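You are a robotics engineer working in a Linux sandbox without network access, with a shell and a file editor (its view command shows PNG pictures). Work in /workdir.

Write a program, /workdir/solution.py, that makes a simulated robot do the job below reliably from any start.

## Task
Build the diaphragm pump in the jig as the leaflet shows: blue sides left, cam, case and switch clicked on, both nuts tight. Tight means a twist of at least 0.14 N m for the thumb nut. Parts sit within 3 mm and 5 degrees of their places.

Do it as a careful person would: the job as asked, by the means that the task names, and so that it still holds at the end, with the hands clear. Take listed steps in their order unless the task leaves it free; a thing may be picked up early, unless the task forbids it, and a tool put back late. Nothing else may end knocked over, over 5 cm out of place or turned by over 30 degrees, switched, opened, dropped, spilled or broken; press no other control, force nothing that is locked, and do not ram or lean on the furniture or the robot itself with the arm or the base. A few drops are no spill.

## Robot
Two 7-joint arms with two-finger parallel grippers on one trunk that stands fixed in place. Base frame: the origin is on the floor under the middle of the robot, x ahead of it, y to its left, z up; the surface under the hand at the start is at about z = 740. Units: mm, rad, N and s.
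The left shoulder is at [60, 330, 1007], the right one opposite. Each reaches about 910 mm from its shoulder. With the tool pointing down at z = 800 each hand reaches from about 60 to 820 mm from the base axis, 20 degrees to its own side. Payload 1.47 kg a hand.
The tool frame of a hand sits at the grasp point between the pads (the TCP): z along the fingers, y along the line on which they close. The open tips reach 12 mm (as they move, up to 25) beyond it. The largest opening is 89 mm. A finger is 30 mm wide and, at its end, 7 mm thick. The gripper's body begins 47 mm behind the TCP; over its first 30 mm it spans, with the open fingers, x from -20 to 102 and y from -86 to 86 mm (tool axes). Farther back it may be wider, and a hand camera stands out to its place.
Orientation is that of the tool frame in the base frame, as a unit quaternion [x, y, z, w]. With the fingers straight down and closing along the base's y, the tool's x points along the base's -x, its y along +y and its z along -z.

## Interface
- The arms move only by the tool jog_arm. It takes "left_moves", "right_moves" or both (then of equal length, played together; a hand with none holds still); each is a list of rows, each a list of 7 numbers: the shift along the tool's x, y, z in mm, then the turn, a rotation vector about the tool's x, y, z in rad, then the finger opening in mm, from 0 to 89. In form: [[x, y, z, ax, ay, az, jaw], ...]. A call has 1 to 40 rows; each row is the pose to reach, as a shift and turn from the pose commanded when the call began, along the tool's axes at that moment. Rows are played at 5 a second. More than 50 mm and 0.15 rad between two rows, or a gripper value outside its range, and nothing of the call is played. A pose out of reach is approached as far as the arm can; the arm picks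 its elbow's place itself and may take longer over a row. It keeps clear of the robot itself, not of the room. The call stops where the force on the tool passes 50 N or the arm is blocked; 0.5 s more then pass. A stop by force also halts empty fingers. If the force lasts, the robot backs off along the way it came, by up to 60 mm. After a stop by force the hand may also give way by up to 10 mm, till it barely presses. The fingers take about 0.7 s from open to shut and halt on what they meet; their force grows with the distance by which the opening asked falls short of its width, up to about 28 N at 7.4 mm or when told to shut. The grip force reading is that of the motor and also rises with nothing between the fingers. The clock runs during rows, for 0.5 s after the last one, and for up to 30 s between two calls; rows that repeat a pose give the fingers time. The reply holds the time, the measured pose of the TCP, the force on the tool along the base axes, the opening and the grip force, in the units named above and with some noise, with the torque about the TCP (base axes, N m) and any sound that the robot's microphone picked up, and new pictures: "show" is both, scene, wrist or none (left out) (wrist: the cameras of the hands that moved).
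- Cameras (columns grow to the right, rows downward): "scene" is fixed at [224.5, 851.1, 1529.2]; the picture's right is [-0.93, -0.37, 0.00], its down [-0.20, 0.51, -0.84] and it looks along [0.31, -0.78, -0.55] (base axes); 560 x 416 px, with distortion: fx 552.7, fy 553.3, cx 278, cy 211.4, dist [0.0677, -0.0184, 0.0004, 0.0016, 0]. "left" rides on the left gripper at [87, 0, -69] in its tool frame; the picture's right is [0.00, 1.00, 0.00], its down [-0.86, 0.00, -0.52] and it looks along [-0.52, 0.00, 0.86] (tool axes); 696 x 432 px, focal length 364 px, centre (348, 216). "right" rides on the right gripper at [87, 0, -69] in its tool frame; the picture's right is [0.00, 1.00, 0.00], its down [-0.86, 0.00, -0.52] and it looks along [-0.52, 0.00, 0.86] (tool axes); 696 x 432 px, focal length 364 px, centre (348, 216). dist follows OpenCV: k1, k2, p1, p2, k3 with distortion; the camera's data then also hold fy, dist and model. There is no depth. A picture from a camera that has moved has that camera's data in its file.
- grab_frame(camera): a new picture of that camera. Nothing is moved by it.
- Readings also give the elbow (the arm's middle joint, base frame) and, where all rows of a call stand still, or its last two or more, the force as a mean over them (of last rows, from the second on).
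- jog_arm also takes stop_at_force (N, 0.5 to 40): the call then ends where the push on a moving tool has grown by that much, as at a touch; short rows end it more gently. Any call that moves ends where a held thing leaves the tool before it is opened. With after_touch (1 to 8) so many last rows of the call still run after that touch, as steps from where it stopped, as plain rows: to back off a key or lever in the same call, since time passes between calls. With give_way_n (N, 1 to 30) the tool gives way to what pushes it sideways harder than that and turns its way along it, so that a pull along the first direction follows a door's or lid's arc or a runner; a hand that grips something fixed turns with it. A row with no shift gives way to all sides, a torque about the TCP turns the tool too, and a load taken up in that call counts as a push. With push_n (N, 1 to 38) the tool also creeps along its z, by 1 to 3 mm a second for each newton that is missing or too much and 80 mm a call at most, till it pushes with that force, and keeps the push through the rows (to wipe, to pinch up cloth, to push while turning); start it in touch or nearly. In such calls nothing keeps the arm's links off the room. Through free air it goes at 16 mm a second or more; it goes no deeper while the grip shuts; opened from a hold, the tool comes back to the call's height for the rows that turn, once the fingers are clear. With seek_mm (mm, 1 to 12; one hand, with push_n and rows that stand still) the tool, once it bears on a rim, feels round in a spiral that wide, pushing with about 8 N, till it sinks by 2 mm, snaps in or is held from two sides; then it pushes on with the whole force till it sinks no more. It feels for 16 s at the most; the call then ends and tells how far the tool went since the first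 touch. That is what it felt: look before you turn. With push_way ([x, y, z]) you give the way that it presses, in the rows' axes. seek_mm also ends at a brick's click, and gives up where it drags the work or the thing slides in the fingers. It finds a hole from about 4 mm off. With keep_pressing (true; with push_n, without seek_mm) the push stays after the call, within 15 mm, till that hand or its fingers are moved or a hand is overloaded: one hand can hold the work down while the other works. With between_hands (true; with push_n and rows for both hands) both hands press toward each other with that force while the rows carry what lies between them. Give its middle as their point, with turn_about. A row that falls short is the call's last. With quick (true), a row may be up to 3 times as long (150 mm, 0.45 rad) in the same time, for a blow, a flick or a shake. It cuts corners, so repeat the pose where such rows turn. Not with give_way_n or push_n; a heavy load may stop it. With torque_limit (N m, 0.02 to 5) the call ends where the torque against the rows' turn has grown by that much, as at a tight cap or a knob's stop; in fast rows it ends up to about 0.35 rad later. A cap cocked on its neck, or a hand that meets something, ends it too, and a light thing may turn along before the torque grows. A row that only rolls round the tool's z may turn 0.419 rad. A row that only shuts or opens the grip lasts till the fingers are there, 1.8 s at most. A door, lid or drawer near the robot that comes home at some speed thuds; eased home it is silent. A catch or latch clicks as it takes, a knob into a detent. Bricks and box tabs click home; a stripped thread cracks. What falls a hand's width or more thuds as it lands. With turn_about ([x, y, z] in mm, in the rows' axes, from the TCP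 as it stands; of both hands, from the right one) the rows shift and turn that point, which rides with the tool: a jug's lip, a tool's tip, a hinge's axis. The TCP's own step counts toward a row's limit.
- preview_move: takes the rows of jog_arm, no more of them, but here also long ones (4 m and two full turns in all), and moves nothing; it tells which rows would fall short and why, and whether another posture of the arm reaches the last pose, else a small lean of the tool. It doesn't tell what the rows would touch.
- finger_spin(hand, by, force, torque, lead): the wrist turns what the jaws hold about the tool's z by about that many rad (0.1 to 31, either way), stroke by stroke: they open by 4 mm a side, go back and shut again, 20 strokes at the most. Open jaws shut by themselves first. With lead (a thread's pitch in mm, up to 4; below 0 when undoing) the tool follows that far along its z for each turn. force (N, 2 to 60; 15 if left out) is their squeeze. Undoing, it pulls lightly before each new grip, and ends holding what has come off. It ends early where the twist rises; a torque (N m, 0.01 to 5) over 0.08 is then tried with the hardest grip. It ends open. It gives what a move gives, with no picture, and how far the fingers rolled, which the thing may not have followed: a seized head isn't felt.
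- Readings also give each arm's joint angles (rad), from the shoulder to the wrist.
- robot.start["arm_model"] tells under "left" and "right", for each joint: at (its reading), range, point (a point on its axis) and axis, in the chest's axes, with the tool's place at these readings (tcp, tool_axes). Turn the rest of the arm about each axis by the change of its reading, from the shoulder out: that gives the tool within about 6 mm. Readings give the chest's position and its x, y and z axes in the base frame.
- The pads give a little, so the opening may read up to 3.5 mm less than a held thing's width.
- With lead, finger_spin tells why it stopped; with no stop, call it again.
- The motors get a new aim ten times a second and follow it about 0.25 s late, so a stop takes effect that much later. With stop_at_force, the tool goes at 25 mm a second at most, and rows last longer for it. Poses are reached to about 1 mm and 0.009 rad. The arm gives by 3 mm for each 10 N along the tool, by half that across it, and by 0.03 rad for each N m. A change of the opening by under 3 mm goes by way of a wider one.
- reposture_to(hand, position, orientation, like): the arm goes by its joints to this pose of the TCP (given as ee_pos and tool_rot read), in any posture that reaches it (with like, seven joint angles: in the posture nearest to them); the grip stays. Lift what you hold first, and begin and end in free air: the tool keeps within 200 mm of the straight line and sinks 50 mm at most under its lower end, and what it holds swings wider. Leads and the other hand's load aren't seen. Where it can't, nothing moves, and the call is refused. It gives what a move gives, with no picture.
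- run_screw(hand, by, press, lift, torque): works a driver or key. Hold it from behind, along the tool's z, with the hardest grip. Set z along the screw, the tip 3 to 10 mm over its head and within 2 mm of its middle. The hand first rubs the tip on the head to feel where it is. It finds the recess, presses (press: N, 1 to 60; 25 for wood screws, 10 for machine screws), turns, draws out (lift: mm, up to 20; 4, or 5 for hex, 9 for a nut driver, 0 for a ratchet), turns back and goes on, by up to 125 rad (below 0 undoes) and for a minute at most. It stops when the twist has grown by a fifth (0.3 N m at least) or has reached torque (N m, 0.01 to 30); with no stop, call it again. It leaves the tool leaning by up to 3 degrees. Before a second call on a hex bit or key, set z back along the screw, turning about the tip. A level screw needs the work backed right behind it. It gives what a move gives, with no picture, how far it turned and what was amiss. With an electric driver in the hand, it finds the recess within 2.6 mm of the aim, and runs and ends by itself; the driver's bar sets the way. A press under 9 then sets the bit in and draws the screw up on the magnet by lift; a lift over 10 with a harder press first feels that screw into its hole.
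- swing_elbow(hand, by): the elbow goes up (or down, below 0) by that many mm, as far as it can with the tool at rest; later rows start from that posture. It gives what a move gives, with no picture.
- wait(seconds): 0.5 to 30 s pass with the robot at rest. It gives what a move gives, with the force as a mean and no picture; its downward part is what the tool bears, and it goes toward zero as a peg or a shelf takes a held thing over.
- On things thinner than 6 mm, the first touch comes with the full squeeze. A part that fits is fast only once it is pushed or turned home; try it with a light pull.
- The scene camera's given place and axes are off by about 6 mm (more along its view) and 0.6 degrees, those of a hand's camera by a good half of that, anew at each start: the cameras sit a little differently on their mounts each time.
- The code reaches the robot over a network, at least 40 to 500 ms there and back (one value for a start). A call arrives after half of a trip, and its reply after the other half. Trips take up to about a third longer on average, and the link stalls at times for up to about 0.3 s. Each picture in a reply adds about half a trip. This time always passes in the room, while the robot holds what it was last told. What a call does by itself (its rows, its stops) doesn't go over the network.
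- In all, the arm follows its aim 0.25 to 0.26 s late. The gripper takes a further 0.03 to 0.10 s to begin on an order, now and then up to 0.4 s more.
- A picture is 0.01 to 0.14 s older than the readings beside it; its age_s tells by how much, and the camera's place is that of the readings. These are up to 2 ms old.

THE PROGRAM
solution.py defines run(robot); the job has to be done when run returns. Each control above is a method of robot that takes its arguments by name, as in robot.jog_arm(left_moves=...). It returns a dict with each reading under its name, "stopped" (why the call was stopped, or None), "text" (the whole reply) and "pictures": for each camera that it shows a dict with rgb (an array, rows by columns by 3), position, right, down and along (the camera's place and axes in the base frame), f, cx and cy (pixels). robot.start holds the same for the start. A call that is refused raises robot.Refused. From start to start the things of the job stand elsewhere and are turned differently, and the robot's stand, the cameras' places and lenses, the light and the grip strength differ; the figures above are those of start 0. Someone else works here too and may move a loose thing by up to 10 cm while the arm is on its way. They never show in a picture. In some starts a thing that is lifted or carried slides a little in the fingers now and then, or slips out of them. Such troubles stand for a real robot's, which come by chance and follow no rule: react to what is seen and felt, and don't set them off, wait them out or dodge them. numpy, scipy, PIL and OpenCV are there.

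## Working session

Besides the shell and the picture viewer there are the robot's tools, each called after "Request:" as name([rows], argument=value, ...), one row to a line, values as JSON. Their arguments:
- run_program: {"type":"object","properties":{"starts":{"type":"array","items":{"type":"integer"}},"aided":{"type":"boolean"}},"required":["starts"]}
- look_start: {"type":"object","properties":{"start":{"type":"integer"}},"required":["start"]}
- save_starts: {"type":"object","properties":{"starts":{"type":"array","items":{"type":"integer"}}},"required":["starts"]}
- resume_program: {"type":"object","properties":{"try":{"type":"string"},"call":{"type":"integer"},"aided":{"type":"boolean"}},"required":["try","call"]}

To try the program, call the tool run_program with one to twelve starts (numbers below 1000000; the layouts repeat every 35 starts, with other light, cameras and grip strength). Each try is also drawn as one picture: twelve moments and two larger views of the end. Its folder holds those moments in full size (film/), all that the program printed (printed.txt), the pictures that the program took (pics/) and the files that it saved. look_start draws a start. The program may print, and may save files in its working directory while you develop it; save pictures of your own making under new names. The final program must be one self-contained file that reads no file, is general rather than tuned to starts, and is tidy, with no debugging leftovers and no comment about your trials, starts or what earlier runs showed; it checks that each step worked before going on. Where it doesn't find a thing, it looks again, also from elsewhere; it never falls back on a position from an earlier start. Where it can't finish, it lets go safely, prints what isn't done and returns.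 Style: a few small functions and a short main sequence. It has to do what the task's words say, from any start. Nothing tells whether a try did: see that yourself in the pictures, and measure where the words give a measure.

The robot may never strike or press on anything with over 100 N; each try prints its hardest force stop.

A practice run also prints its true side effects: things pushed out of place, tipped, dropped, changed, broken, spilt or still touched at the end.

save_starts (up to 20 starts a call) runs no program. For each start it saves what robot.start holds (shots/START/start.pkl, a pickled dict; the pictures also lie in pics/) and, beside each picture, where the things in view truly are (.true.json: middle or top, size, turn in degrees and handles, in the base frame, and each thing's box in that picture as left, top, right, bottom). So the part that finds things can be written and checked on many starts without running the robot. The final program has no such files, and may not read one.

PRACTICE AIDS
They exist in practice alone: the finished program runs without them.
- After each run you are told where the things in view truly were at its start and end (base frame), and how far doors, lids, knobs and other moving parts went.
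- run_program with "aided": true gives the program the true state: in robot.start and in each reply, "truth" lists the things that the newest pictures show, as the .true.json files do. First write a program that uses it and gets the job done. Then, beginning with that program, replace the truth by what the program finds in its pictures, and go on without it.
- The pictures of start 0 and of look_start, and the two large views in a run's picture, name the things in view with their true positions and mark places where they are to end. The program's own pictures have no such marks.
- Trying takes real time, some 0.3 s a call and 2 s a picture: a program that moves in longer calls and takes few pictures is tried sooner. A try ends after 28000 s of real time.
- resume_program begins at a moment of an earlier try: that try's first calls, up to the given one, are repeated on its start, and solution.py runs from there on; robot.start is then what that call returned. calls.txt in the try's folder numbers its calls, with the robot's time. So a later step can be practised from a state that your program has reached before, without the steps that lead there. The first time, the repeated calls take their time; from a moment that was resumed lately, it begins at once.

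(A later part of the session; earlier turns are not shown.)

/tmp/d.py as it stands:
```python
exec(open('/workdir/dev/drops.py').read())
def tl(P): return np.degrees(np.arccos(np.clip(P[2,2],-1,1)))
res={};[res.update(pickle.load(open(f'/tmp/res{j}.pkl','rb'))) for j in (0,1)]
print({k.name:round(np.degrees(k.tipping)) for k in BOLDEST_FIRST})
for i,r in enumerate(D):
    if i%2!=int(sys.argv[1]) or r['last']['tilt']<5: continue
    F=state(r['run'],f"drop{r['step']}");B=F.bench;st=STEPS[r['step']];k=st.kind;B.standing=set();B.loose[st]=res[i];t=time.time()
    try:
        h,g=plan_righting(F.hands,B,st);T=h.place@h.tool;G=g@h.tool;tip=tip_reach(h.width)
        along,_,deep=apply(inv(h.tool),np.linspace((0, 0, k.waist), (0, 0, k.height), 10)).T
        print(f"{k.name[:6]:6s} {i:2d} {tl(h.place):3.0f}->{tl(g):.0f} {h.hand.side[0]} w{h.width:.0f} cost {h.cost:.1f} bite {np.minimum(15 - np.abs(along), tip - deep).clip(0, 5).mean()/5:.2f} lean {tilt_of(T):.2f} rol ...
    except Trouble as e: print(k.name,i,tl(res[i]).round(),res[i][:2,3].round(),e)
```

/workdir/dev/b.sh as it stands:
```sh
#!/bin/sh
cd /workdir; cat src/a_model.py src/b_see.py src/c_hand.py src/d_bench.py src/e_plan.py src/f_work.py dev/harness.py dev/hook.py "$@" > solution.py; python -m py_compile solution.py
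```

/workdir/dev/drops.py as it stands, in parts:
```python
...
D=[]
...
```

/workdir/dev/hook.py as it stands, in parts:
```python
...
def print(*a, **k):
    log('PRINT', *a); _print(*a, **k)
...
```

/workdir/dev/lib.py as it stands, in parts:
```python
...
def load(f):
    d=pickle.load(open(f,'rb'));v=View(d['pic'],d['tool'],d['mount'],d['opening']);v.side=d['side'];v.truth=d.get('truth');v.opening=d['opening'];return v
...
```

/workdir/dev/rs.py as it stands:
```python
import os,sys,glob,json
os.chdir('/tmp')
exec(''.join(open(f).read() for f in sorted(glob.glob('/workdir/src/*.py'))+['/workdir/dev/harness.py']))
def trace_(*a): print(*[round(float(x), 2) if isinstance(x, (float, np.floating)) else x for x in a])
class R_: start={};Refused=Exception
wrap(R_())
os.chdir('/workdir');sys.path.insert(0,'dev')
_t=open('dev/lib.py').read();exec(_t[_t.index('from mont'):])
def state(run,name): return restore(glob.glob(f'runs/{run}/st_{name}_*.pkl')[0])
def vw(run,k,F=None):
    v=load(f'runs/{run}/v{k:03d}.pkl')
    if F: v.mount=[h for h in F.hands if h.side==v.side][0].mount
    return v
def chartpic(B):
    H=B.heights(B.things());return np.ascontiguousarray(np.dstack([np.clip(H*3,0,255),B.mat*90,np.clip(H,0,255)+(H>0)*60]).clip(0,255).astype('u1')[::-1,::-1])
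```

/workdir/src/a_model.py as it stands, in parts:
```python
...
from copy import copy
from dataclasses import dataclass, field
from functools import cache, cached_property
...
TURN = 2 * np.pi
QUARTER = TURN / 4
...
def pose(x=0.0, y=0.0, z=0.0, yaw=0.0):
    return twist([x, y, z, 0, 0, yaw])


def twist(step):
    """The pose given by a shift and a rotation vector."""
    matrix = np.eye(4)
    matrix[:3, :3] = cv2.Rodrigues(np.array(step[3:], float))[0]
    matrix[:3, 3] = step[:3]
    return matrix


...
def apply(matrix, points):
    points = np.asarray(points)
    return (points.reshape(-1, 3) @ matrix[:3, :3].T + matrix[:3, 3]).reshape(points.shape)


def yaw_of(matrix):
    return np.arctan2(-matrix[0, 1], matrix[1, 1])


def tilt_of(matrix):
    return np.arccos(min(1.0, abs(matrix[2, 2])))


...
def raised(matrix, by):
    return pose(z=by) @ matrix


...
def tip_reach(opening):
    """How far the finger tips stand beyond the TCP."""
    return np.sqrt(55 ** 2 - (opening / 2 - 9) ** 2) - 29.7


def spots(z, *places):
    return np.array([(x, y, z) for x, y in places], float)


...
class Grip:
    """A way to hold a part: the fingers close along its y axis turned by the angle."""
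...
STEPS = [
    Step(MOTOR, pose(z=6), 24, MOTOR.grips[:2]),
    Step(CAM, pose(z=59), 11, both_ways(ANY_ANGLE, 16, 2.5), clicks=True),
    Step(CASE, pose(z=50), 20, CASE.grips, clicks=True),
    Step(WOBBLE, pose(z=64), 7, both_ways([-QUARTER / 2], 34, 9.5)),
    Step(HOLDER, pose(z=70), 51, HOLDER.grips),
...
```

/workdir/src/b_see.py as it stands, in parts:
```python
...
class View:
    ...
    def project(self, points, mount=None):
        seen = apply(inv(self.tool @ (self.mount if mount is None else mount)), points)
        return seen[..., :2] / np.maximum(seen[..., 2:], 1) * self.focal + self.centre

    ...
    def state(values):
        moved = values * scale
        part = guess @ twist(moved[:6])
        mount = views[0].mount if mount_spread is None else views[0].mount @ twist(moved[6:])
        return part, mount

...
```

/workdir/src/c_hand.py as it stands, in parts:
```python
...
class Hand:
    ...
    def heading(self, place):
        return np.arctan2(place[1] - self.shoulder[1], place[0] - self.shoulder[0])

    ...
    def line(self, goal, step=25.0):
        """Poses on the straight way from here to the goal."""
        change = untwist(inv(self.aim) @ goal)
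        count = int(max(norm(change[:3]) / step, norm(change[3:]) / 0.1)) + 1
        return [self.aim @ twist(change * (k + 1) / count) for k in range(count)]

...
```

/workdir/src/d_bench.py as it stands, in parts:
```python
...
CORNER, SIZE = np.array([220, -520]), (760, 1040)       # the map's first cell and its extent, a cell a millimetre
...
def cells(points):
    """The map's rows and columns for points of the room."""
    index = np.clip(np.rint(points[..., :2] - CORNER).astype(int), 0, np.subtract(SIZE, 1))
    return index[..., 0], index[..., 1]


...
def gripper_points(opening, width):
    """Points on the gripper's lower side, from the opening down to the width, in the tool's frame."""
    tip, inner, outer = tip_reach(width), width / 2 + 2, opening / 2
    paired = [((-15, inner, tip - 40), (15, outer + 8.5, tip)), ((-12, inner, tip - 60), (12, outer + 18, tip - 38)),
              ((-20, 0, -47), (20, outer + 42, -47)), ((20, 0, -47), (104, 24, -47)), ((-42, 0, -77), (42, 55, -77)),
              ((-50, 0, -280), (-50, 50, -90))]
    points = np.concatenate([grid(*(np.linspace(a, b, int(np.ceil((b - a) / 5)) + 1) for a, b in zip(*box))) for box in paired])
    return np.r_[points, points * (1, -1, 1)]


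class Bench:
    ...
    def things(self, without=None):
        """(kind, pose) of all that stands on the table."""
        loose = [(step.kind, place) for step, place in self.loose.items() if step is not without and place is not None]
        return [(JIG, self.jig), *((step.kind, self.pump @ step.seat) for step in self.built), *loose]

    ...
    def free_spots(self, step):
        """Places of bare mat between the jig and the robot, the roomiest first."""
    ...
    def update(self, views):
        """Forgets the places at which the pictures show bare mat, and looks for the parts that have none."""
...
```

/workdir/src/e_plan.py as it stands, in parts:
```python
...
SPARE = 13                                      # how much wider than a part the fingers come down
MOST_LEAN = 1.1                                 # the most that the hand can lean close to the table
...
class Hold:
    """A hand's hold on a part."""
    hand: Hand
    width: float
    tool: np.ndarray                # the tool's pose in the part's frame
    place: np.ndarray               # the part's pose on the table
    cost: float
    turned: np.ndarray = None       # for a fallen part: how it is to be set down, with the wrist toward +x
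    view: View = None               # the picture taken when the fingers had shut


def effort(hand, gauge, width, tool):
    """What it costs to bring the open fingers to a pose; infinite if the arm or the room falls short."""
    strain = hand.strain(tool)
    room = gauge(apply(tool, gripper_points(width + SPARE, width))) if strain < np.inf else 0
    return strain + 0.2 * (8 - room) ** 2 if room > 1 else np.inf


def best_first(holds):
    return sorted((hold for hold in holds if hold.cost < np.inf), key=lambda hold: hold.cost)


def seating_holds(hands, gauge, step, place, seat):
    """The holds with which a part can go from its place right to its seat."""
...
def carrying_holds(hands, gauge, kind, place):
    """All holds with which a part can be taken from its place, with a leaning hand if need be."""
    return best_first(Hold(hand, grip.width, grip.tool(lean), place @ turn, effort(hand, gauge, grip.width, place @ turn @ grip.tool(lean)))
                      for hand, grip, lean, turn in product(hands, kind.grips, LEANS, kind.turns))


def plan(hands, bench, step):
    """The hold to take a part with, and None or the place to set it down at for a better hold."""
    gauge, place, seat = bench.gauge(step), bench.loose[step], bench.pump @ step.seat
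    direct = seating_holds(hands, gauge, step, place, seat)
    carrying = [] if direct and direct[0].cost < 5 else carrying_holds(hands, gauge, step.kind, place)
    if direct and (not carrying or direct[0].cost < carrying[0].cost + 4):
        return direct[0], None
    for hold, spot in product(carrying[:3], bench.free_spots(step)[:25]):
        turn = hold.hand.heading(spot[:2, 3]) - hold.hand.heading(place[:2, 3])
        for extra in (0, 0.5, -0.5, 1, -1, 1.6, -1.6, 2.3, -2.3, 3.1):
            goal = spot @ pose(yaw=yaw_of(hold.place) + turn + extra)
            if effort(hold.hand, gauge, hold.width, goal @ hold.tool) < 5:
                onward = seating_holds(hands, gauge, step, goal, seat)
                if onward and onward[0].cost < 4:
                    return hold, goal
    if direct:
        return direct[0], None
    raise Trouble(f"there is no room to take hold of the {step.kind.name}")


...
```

```bash
cd /workdir && cat > /tmp/e.py <<'E'
exec(open('/workdir/dev/drops.py').read())
ims=[]
for i in (74,60):
    r=D[i]
    for k in (r['views'][0],):
        v=vw(r['run'],k);print(r['run'],v.eye)
        im=np.ascontiguousarray(v.rgb.astype('u1'))
        for x,z,c in ((200,740,(255,0,0)),(200,780,(255,255,0)),(250,740,(0,255,255))):
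            p=np.int32(v.project(np.array([[x,-450,z],[x,100,z]],float)));cv2.line(im,tuple(p[0]),tuple(p[1]),c,1)
        ims.append(im)
im=cv2.imread('runs/028_start3/lean_left_1.3.png')[...,::-1];
cv2.imwrite('/tmp/m.png',np.hstack([ims[0][:416,300:],ims[1][:416,300:],im])[...,::-1])
E
python /tmp/e.py
```

```text
026_start62 [ 266.08 -257.33 1052.28]
026_start55 [ 349.01 -201.36 1053.39]
```

View /tmp/m.png

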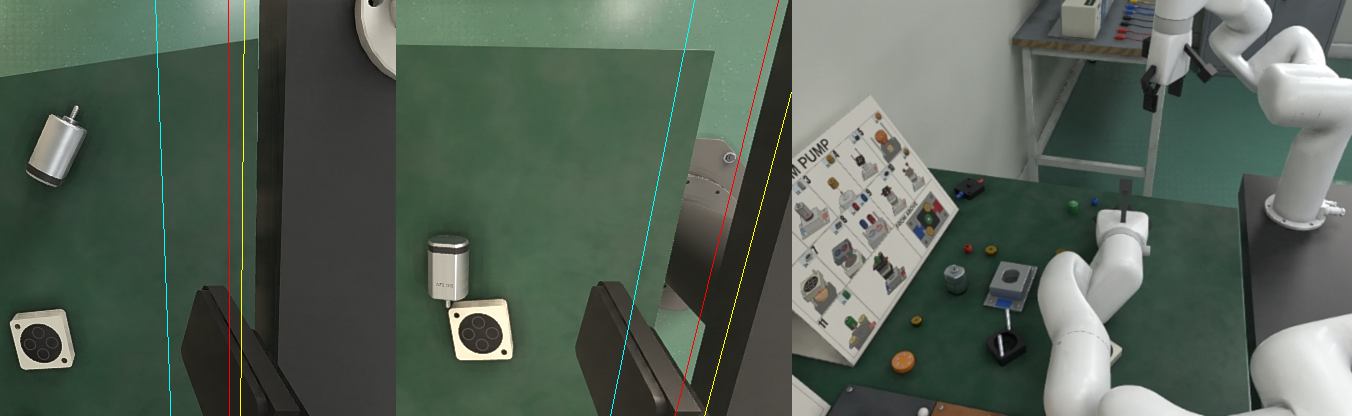

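```bash
cd /workdir && python - <<'E'
p='src/d_bench.py';s=open(p).read()
s=s.replace("              ((-50, 0, -280), (-50, 50, -90))]","              ((-55, 0, -200), (-55, 50, -100)), ((-100, 0, -290), (-100, 110, -235))]")
s=s.replace('''    """Points on the gripper's lower side, from the opening down to the width, in the tool's frame."""''','''    """Points on the lower side of gripper and wrist, from the opening down to the width, in the tool's frame."""''')
open(p,'w').write(s)
p='src/e_plan.py';s=open(p).read()
s=s[:s.index('def plan(hands, bench, step):')]+'''def plan_moving(hands, bench, step):
    """A hold on a standing part and a roomy place to set it down at, from where it is easily seated; or None."""
    gauge, place, seat = bench.gauge(step), bench.loose[step], bench.pump @ step.seat
    for hold, spot in product(carrying_holds(hands, gauge, step.kind, place)[:3], bench.free_spots(step)[:25]):
        turn = hold.hand.heading(spot[:2, 3]) - hold.hand.heading(place[:2, 3])
        for extra in (0, 0.5, -0.5, 1, -1, 1.6, -1.6, 2.3, -2.3, 3.1):
            goal = spot @ pose(yaw=yaw_of(hold.place) + turn + extra)
            if effort(hold.hand, gauge, hold.width, goal @ hold.tool) < 5:
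                onward = seating_holds(hands, gauge, step, goal, seat)
                if onward and onward[0].cost < 4.5:
                    return replace(hold, goal=goal)
    return None


def plan_seating(hands, bench, step):
    """The hold to take a standing part to its seat with, or first to a better place; or None."""
    direct = seating_holds(hands, bench.gauge(step), step, bench.loose[step], bench.pump @ step.seat)[:1]
    moving = None if direct and direct[0].cost < 5 else plan_moving(hands, bench, step)
    return direct[0] if direct and (moving is None or direct[0].cost < moving.cost + 4) else moving


def grounded(kind, place):
    """A part's pose, moved so that it rests on the origin."""
    _, across, up = apply(place, kind.points).T
    return pose(-apply(place, kind.middle)[0], -(across.min() + across.max()) / 2, -up.min()) @ place


def righting_turns(kind, lying, lean):
    """(angle, cost) of turns about y that stand a part up, or lay it on its side if it is upside down, or leave it."""
    fallen = (np.arctan2(-lying[0, 2], lying[2, 2]) + 2.6) % TURN - 2.6
    wanted, steady = (fallen, 0.6 * kind.tipping) if fallen < 2.6 else (fallen - QUARTER, 0.25)
    turn = min(wanted, lean + MOST_LEAN)
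    useful = abs(lying[1, 2]) < 0.3 < wanted < turn + steady
    return [(0, 25), (turn, 2 * ((wanted - turn) / steady) ** 2)][:1 + useful]


def righting_holds(hands, gauge, kind, place):
    """Holds on a fallen part, with the fingers closing level. Their goals are for a wrist on the origin's +x side."""
    holds, ahead = [], place[:3, 2] if tilt_of(place) > 0.3 else place[:3, 0]
    axis = np.linspace((0, 0, kind.waist), (0, 0, kind.height), 10)
    for quarter, lean in product(range(4), (0, 0.1, 0.2, 0.3, 0.45, 0.6)):
        lying = grounded(kind, pose(yaw=quarter * QUARTER - np.arctan2(ahead[1], ahead[0])) @ place)
        width = round(np.ptp(apply(lying, kind.points)[:, 1]))
        for turn, cost in righting_turns(kind, lying, lean) if width + SPARE < 89 else ():
            turned, tip = grounded(kind, twist([0, 0, 0, 0, turn, 0]) @ lying), tip_reach(width)
            for low, aside in product(np.linspace(1.5, apply(lying, kind.middle)[2], 5)[:-1], range(-14, 15, 1 if turn else 4)):
                tool = inv(lying) @ Grip(0, width, low, aside).tool(lean)
                along, _, deep = apply(inv(tool), axis).T
                bite = np.minimum(15 - np.abs(along), tip - deep).clip(0, 5).mean()
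                drop = max(0, 1.5 - apply(turned @ tool, spots(tip, (-15, 0), (15, 0)))[:, 2].min())
                if bite > 1.3 and drop < 7:
                    holds += [Hold(hand, width, tool, place, cost + 0.8 * drop + 15 / bite + effort(hand, gauge, width, place @ tool),
                                   raised(turned, drop)) for hand in hands]
    return best_first(holds)


def plan_righting(hands, bench, step):
    """A hold on a fallen part and the pose to set it down in; or None."""
    gauge, free = bench.gauge(step), bench.free_spots(step)
    holds = righting_holds(hands, gauge, step.kind, bench.loose[step])
    for hold in sorted({hold.hand: hold for hold in holds[::-1]}.values(), key=lambda hold: hold.cost):
        goals = [spot @ pose(yaw=hold.hand.heading(spot[:2, 3]) + hold.hand.sign * roll) @ hold.goal
                 for spot, roll in product(free, (3.65, 3.4))]
        costs = [effort(hold.hand, gauge, hold.width, goal @ hold.tool) + 0.005 * rank for rank, goal in enumerate(goals)]
        if min(costs, default=np.inf) < np.inf:
            return replace(hold, goal=goals[np.argmin(costs)])
    return None
'''
s=s.replace("    turned: np.ndarray = None       # for a fallen part: how it is to be set down, with the wrist toward +x\n","    goal: np.ndarray = None         # where it is to be set down, if not in its seat\n")
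open(p,'w').write(s)
p='src/a_model.py';s=open(p).read()
s=s.replace("import dataclass, field","import dataclass, field, replace")
open(p,'w').write(s)
E
sed -i 's/h,g=plan_righting(F.hands,B,st);/h=plan_righting(F.hands,B,st)\n        if h is None: raise Trouble(f"none {len(righting_holds(F.hands,B.gauge(st),k,res[i]))}")\n        g=h.goal;/; s/ slack {h.hand.slack(G):.0f}/ drop {apply(g,k.points)[:,2].min()-740:.1f} slack {h.hand.slack(G):.0f}/' /tmp/d.py
export OMP_NUM_THREADS=1 OPENBLAS_NUM_THREADS=1; time (python /tmp/d.py 0 > /tmp/o0 2>&1 & python /tmp/d.py 1 > /tmp/o1 2>&1; wait); cat /tmp/o0 /tmp/o1 | grep -v '^{' | sort -u| sed 's/  */ /g'
```

```text
blue i 6 90->21 r w14 cost 7.5 bite 0.58 lean 0.10 roll 1.8 -> 1.10 drop 0.0 slack 311 [378. 123.] 1.3s
blue i 23 92->23 l w14 cost 7.6 bite 0.61 lean 0.10 roll 2.7 -> 1.10 drop 0.0 slack 252 [ 467. -133.] 1.2s
blue i 52 93->24 l w14 cost 7.7 bite 0.62 lean 0.10 roll 1.2 -> 1.10 drop 0.0 slack 351 [327. -93.] 1.6s
blue i 66 90->21 l w14 cost 7.7 bite 0.58 lean 0.10 roll 3.5 -> 1.10 drop 0.0 slack 296 [ 378. -143.] 2.3s
cam 13 0->0 l w16 cost 30.0 bite 0.63 lean 0.00 roll 1.4 -> 0.00 drop 0.0 slack 232 [460. 65.] 1.0s
cam 35 90->27 r w16 cost 5.9 bite 0.77 lean 0.00 roll 1.3 -> 1.10 drop 0.5 slack 239 [438. 164.] 1.6s
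cam 48 3->3 l w16 cost 30.1 bite 0.66 lean 0.00 roll 3.1 -> 0.00 drop 0.0 slack 164 [430. -94.] 1.2s
crank 4 90->27 r w53 cost 4.1 bite 0.99 lean 0.00 roll 1.5 -> 1.10 drop 0.0 slack 324 [536. -96.] 2.2s
crank 30 92->29 r w52 cost 7.0 bite 0.96 lean 0.00 roll 1.4 -> 1.10 drop 0.0 slack 216 [466. 182.] 1.9s
crank 33 121->41 r w68 cost 6.7 bite 1.00 lean 0.30 roll 1.4 -> 1.10 drop 0.0 slack 255 [395. 161.] 1.5s
crank 47 92->29 r w53 cost 4.5 bite 0.99 lean 0.00 roll 3.4 -> 1.10 drop 0.0 slack 305 [386. 122.] 2.2s
crank 77 92->23 l w52 cost 5.2 bite 0.92 lean 0.10 roll 3.7 -> 1.10 drop 0.0 slack 296 [ 328. -172.] 3.2s
diaphr 40 179->99 l w52 cost 8.1 bite 0.65 lean 0.30 roll 2.3 -> 1.10 drop 0.0 slack 269 [ 405. -160.] 2.1s
motor 3 89->0 l w31 cost 9.0 bite 0.50 lean 0.45 roll 4.6 -> 1.10 drop 0.0 slack 234 [540. -95.] 2.1s
motor 12 90->1 r w34 cost 8.5 bite 0.50 lean 0.45 roll 1.8 -> 1.10 drop 0.0 slack 276 [480. 85.] 1.6s
motor 26 93->4 l w34 cost 8.8 bite 0.49 lean 0.45 roll 2.3 -> 1.10 drop 0.0 slack 335 [448. -14.] 2.0s
motor 57 90->2 r w34 cost 9.2 bite 0.50 lean 0.45 roll 1.6 -> 1.10 drop 0.0 slack 360 [349. 65.] 1.5s
motor 60 90->1 r w36 cost 8.6 bite 0.50 lean 0.45 roll 2.1 -> 1.10 drop 0.0 slack 304 [ 600. -165.] 2.0s
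motor 74 90->15 l w34 cost 11.7 bite 0.43 lean 0.20 roll 2.2 -> 1.10 drop 0.0 slack 275 [ 346. -190.] 1.8s
pressu 37 90->27 r w22 cost 9.5 bite 0.48 lean 0.00 roll 1.7 -> 1.10 drop 0.0 slack 260 [376. 182.] 2.1s
pressu 45 90->21 l w22 cost 5.7 bite 0.86 lean 0.10 roll 2.4 -> 1.10 drop 0.0 slack 310 [506. 16.] 1.8s
pressu 54 90->21 l w22 cost 6.6 bite 0.86 lean 0.10 roll 3.3 -> 1.10 drop 0.0 slack 217 [ 427. -212.] 1.5s
pressu 68 89->21 r w22 cost 5.5 bite 0.86 lean 0.10 roll 2.1 -> 1.10 drop 0.0 slack 366 [426. -16.] 2.4s
pressure switch 24 90.0 [410. 146.] none 0
red ou 10 90->21 r w14 cost 7.4 bite 0.58 lean 0.10 roll 1.5 -> 1.10 drop 0.0 slack 277 [517. 44.] 1.0s
red ou 11 90->22 r w14 cost 7.4 bite 0.58 lean 0.10 roll 1.8 -> 1.10 drop 0.0 slack 324 [437. 44.] 1.5s
red ou 21 90->21 l w14 cost 7.3 bite 0.59 lean 0.10 roll 1.4 -> 1.10 drop 0.0 slack 239 [ 468. -153.] 1.9s
red ou 32 89->89 l w16 cost 35.8 bite 0.59 lean 0.10 roll 1.5 -> 0.10 drop 0.0 slack 248 [417. 78.] 1.5s
red ou 42 91->22 r w14 cost 7.8 bite 0.59 lean 0.10 roll 3.6 -> 1.10 drop 0.0 slack 290 [507. 34.] 1.3s
red ou 50 90->21 r w14 cost 7.6 bite 0.59 lean 0.10 roll 3.3 -> 1.10 drop 0.0 slack 338 [367. 84.] 1.5s
thumb 9 179->179 l w22 cost 30.2 bite 0.60 lean 0.00 roll 1.4 -> 0.00 drop 0.0 slack 279 [440. 125.] 1.4s
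thumb 15 90->16 l w22 cost 6.4 bite 0.85 lean 0.20 roll 2.3 -> 1.10 drop 0.0 slack 317 [558. 105.] 1.4s
thumb 20 178->104 r w22 cost 13.9 bite 0.29 lean 0.20 roll 1.1 -> 1.10 drop 0.3 slack 267 [442. 122.] 1.7s
thumb 36 180->100 l w21 cost 18.7 bite 0.28 lean 0.30 roll 1.7 -> 1.10 drop 6.6 slack 291 [552. 28.] 1.7s
thumb 59 179->100 l w22 cost 18.5 bite 0.29 lean 0.30 roll 1.9 -> 1.10 drop 6.6 slack 298 [ 433. -100.] 1.6s
thumb 69 179->99 r w21 cost 18.5 bite 0.28 lean 0.30 roll 1.2 -> 1.10 drop 6.6 slack 385 [382. 3.] 1.6s
thumb 71 90->15 r w22 cost 6.3 bite 0.84 lean 0.20 roll 2.6 -> 1.10 drop 0.0 slack 304 [388. 124.] 1.9s
thumb nut 18 93.0 [556. 46.] none 0
valve 44 1->1 r w52 cost 29.5 bite 0.71 lean 0.00 roll 1.8 -> 0.00 drop 0.0 slack 273 [330. 35.] 1.2s
valve 67 0->0 r w52 cost 37.9 bite 0.40 lean 0.00 roll 2.8 -> 0.00 drop 0.0 slack 290 [ 460. -145.] 1.0s
wobble 16 180->100 l w34 cost 15.7 bite 0.32 lean 0.30 roll 1.1 -> 1.10 drop 4.5 slack 322 [568. 146.] 1.6s
wobble 53 180->180 l w34 cost 30.8 bite 0.56 lean 0.00 roll 1.7 -> 0.00 drop 0.0 slack 332 [350. 85.] 1.3s
real	0m42.938s
user	1m12.691s
sys	0m2.531s
```

```bash
cd /workdir && python - <<'E'
p='src/e_plan.py';s=open(p).read()
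s=s.replace('''                bite = np.minimum(15 - np.abs(along), tip - deep).clip(0, 5).mean()
''','''                depths = np.minimum(15 - np.abs(along), tip - deep).clip(0, 5)
                bite = (depths.mean() + depths.max()) / 2
''').replace("if bite > 1.3 and drop < 7","if bite > 2 and drop < 7").replace("15 / bite","20 / bite")
open(p,'w').write(s)
E
cat > /tmp/e.py <<'E'
exec(open('/workdir/dev/drops.py').read())
res={};[res.update(pickle.load(open(f'/tmp/res{j}.pkl','rb'))) for j in (0,1)]
r=D[18];F=state(r['run'],f"drop{r['step']}");B=F.bench;st=STEPS[r['step']]
print(r['run'],r['last'],res[18],[ (k.name,p[:2,3]) for k,p in B.things(st)])
im=chartpic(B);c=cells(res[18][:2,3]);cv2.circle(im,(int(SIZE[1]-c[1]),int(SIZE[0]-c[0])),20,(255,255,255),2)
cv2.imwrite('/tmp/m.png',cv2.resize(im,None,fx=.6,fy=.6)[...,::-1])
E
python /tmp/e.py | cut -c1-900;  (python /tmp/d.py 0 > /tmp/o0 2>&1 & python /tmp/d.py 1 > /tmp/o1 2>&1; wait); cat /tmp/o0 /tmp/o1 | grep -E '^(thumb|wobb|blue|diap|cam|press)' | sort -u| sed 's/  */ /g'
```

```text
026_start37 {'name': 'thumb nut', 'centre': [557.0, 39.0, 751.0], 'size': [22.0, 22.0, 14.0], 'yaw': -175.0, 'tilt': 90, 'foot_top_z': [739.0, 763.0]} [[ -0.06  -0.99   0.14 555.95]
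 [ -0.05  -0.14  -0.99  45.97]
 [  1.    -0.07  -0.04 751.39]
 [  0.     0.     0.     1.  ]] [('jig', array([660.04,  25.  ])), ('motor', array([404., -87.])), ('cam', array([433.,  86.])), ('crank case', array([ 465., -199.])), ('wobble plate', array([573., 177.])), ('diaphragm holder', array([598.84, -74.52])), ('valve plate', array([776.19,  74.65])), ('blue inlet valve', array([577.89, 223.39])), ('red outlet valve', array([422., -15.])), ('pump head', array([ 735.4 , -244.58])), ('thumb nut', array([557.,  39.]))]
blue i 6 90->21 r w14 cost 8.1 bite 0.58 lean 0.10 roll 1.8 -> 1.10 drop 0.0 slack 311 [378. 123.] 1.3s
blue i 23 92->23 l w14 cost 8.3 bite 0.61 lean 0.10 roll 2.7 -> 1.10 drop 0.0 slack 252 [ 467. -133.] 1.8s
blue i 52 93->24 l w14 cost 8.4 bite 0.62 lean 0.10 roll 1.2 -> 1.10 drop 0.0 slack 351 [327. -93.] 1.9s
blue i 66 90->21 l w14 cost 8.3 bite 0.58 lean 0.10 roll 3.5 -> 1.10 drop 0.0 slack 296 [ 378. -143.] 1.8s
cam 13 0->0 l w16 cost 30.1 bite 0.63 lean 0.00 roll 1.4 -> 0.00 drop 0.0 slack 232 [460. 65.] 1.9s
cam 35 90->27 r w16 cost 6.4 bite 0.69 lean 0.00 roll 1.3 -> 1.10 drop 0.0 slack 238 [438. 164.] 1.9s
cam 48 3->3 l w16 cost 30.4 bite 0.66 lean 0.00 roll 3.1 -> 0.00 drop 0.0 slack 164 [430. -94.] 2.0s
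diaphr 40 179->99 l w52 cost 8.3 bite 0.52 lean 0.30 roll 2.3 -> 1.10 drop 0.2 slack 270 [ 405. -160.] 3.7s
pressu 37 90->27 r w22 cost 8.6 bite 0.44 lean 0.00 roll 1.7 -> 1.10 drop 0.0 slack 260 [376. 182.] 3.0s
pressu 45 90->15 l w22 cost 6.4 bite 0.83 lean 0.20 roll 2.4 -> 1.10 drop 0.0 slack 309 [507. 15.] 2.2s
pressu 54 90->21 l w22 cost 7.4 bite 0.86 lean 0.10 roll 3.3 -> 1.10 drop 0.0 slack 217 [ 427. -212.] 2.8s
pressu 68 89->21 r w22 cost 6.3 bite 0.86 lean 0.10 roll 2.1 -> 1.10 drop 0.0 slack 366 [426. -16.] 2.6s
pressure switch 24 90.0 [410. 146.] none 0
thumb 9 179->100 l w22 cost 16.6 bite 0.15 lean 0.30 roll 1.4 -> 1.10 drop 1.7 slack 283 [452. -92.] 2.0s
thumb 15 90->16 l w22 cost 7.2 bite 0.85 lean 0.20 roll 2.3 -> 1.10 drop 0.0 slack 317 [558. 105.] 2.2s
thumb 20 178->104 r w22 cost 9.7 bite 0.27 lean 0.20 roll 1.1 -> 1.10 drop 0.0 slack 267 [442. 122.] 2.5s
thumb 36 180->100 l w21 cost 13.5 bite 0.17 lean 0.30 roll 1.7 -> 1.10 drop 2.7 slack 290 [552. 28.] 2.7s
thumb 59 179->100 l w22 cost 13.4 bite 0.18 lean 0.30 roll 1.9 -> 1.10 drop 2.7 slack 298 [ 433. -100.] 2.6s
thumb 69 179->99 r w21 cost 13.3 bite 0.18 lean 0.30 roll 1.2 -> 1.10 drop 2.7 slack 385 [382. 3.] 2.2s
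thumb 71 90->15 r w22 cost 7.1 bite 0.84 lean 0.20 roll 2.6 -> 1.10 drop 0.0 slack 304 [388. 124.] 2.3s
thumb nut 18 93.0 [556. 46.] none 0
wobble 16 180->100 l w34 cost 11.2 bite 0.20 lean 0.30 roll 1.1 -> 1.10 drop 0.5 slack 322 [568. 146.] 2.3s
wobble 53 180->180 l w34 cost 30.6 bite 0.56 lean 0.00 roll 1.7 -> 0.00 drop 0.0 slack 332 [350. 85.] 2.7s
```

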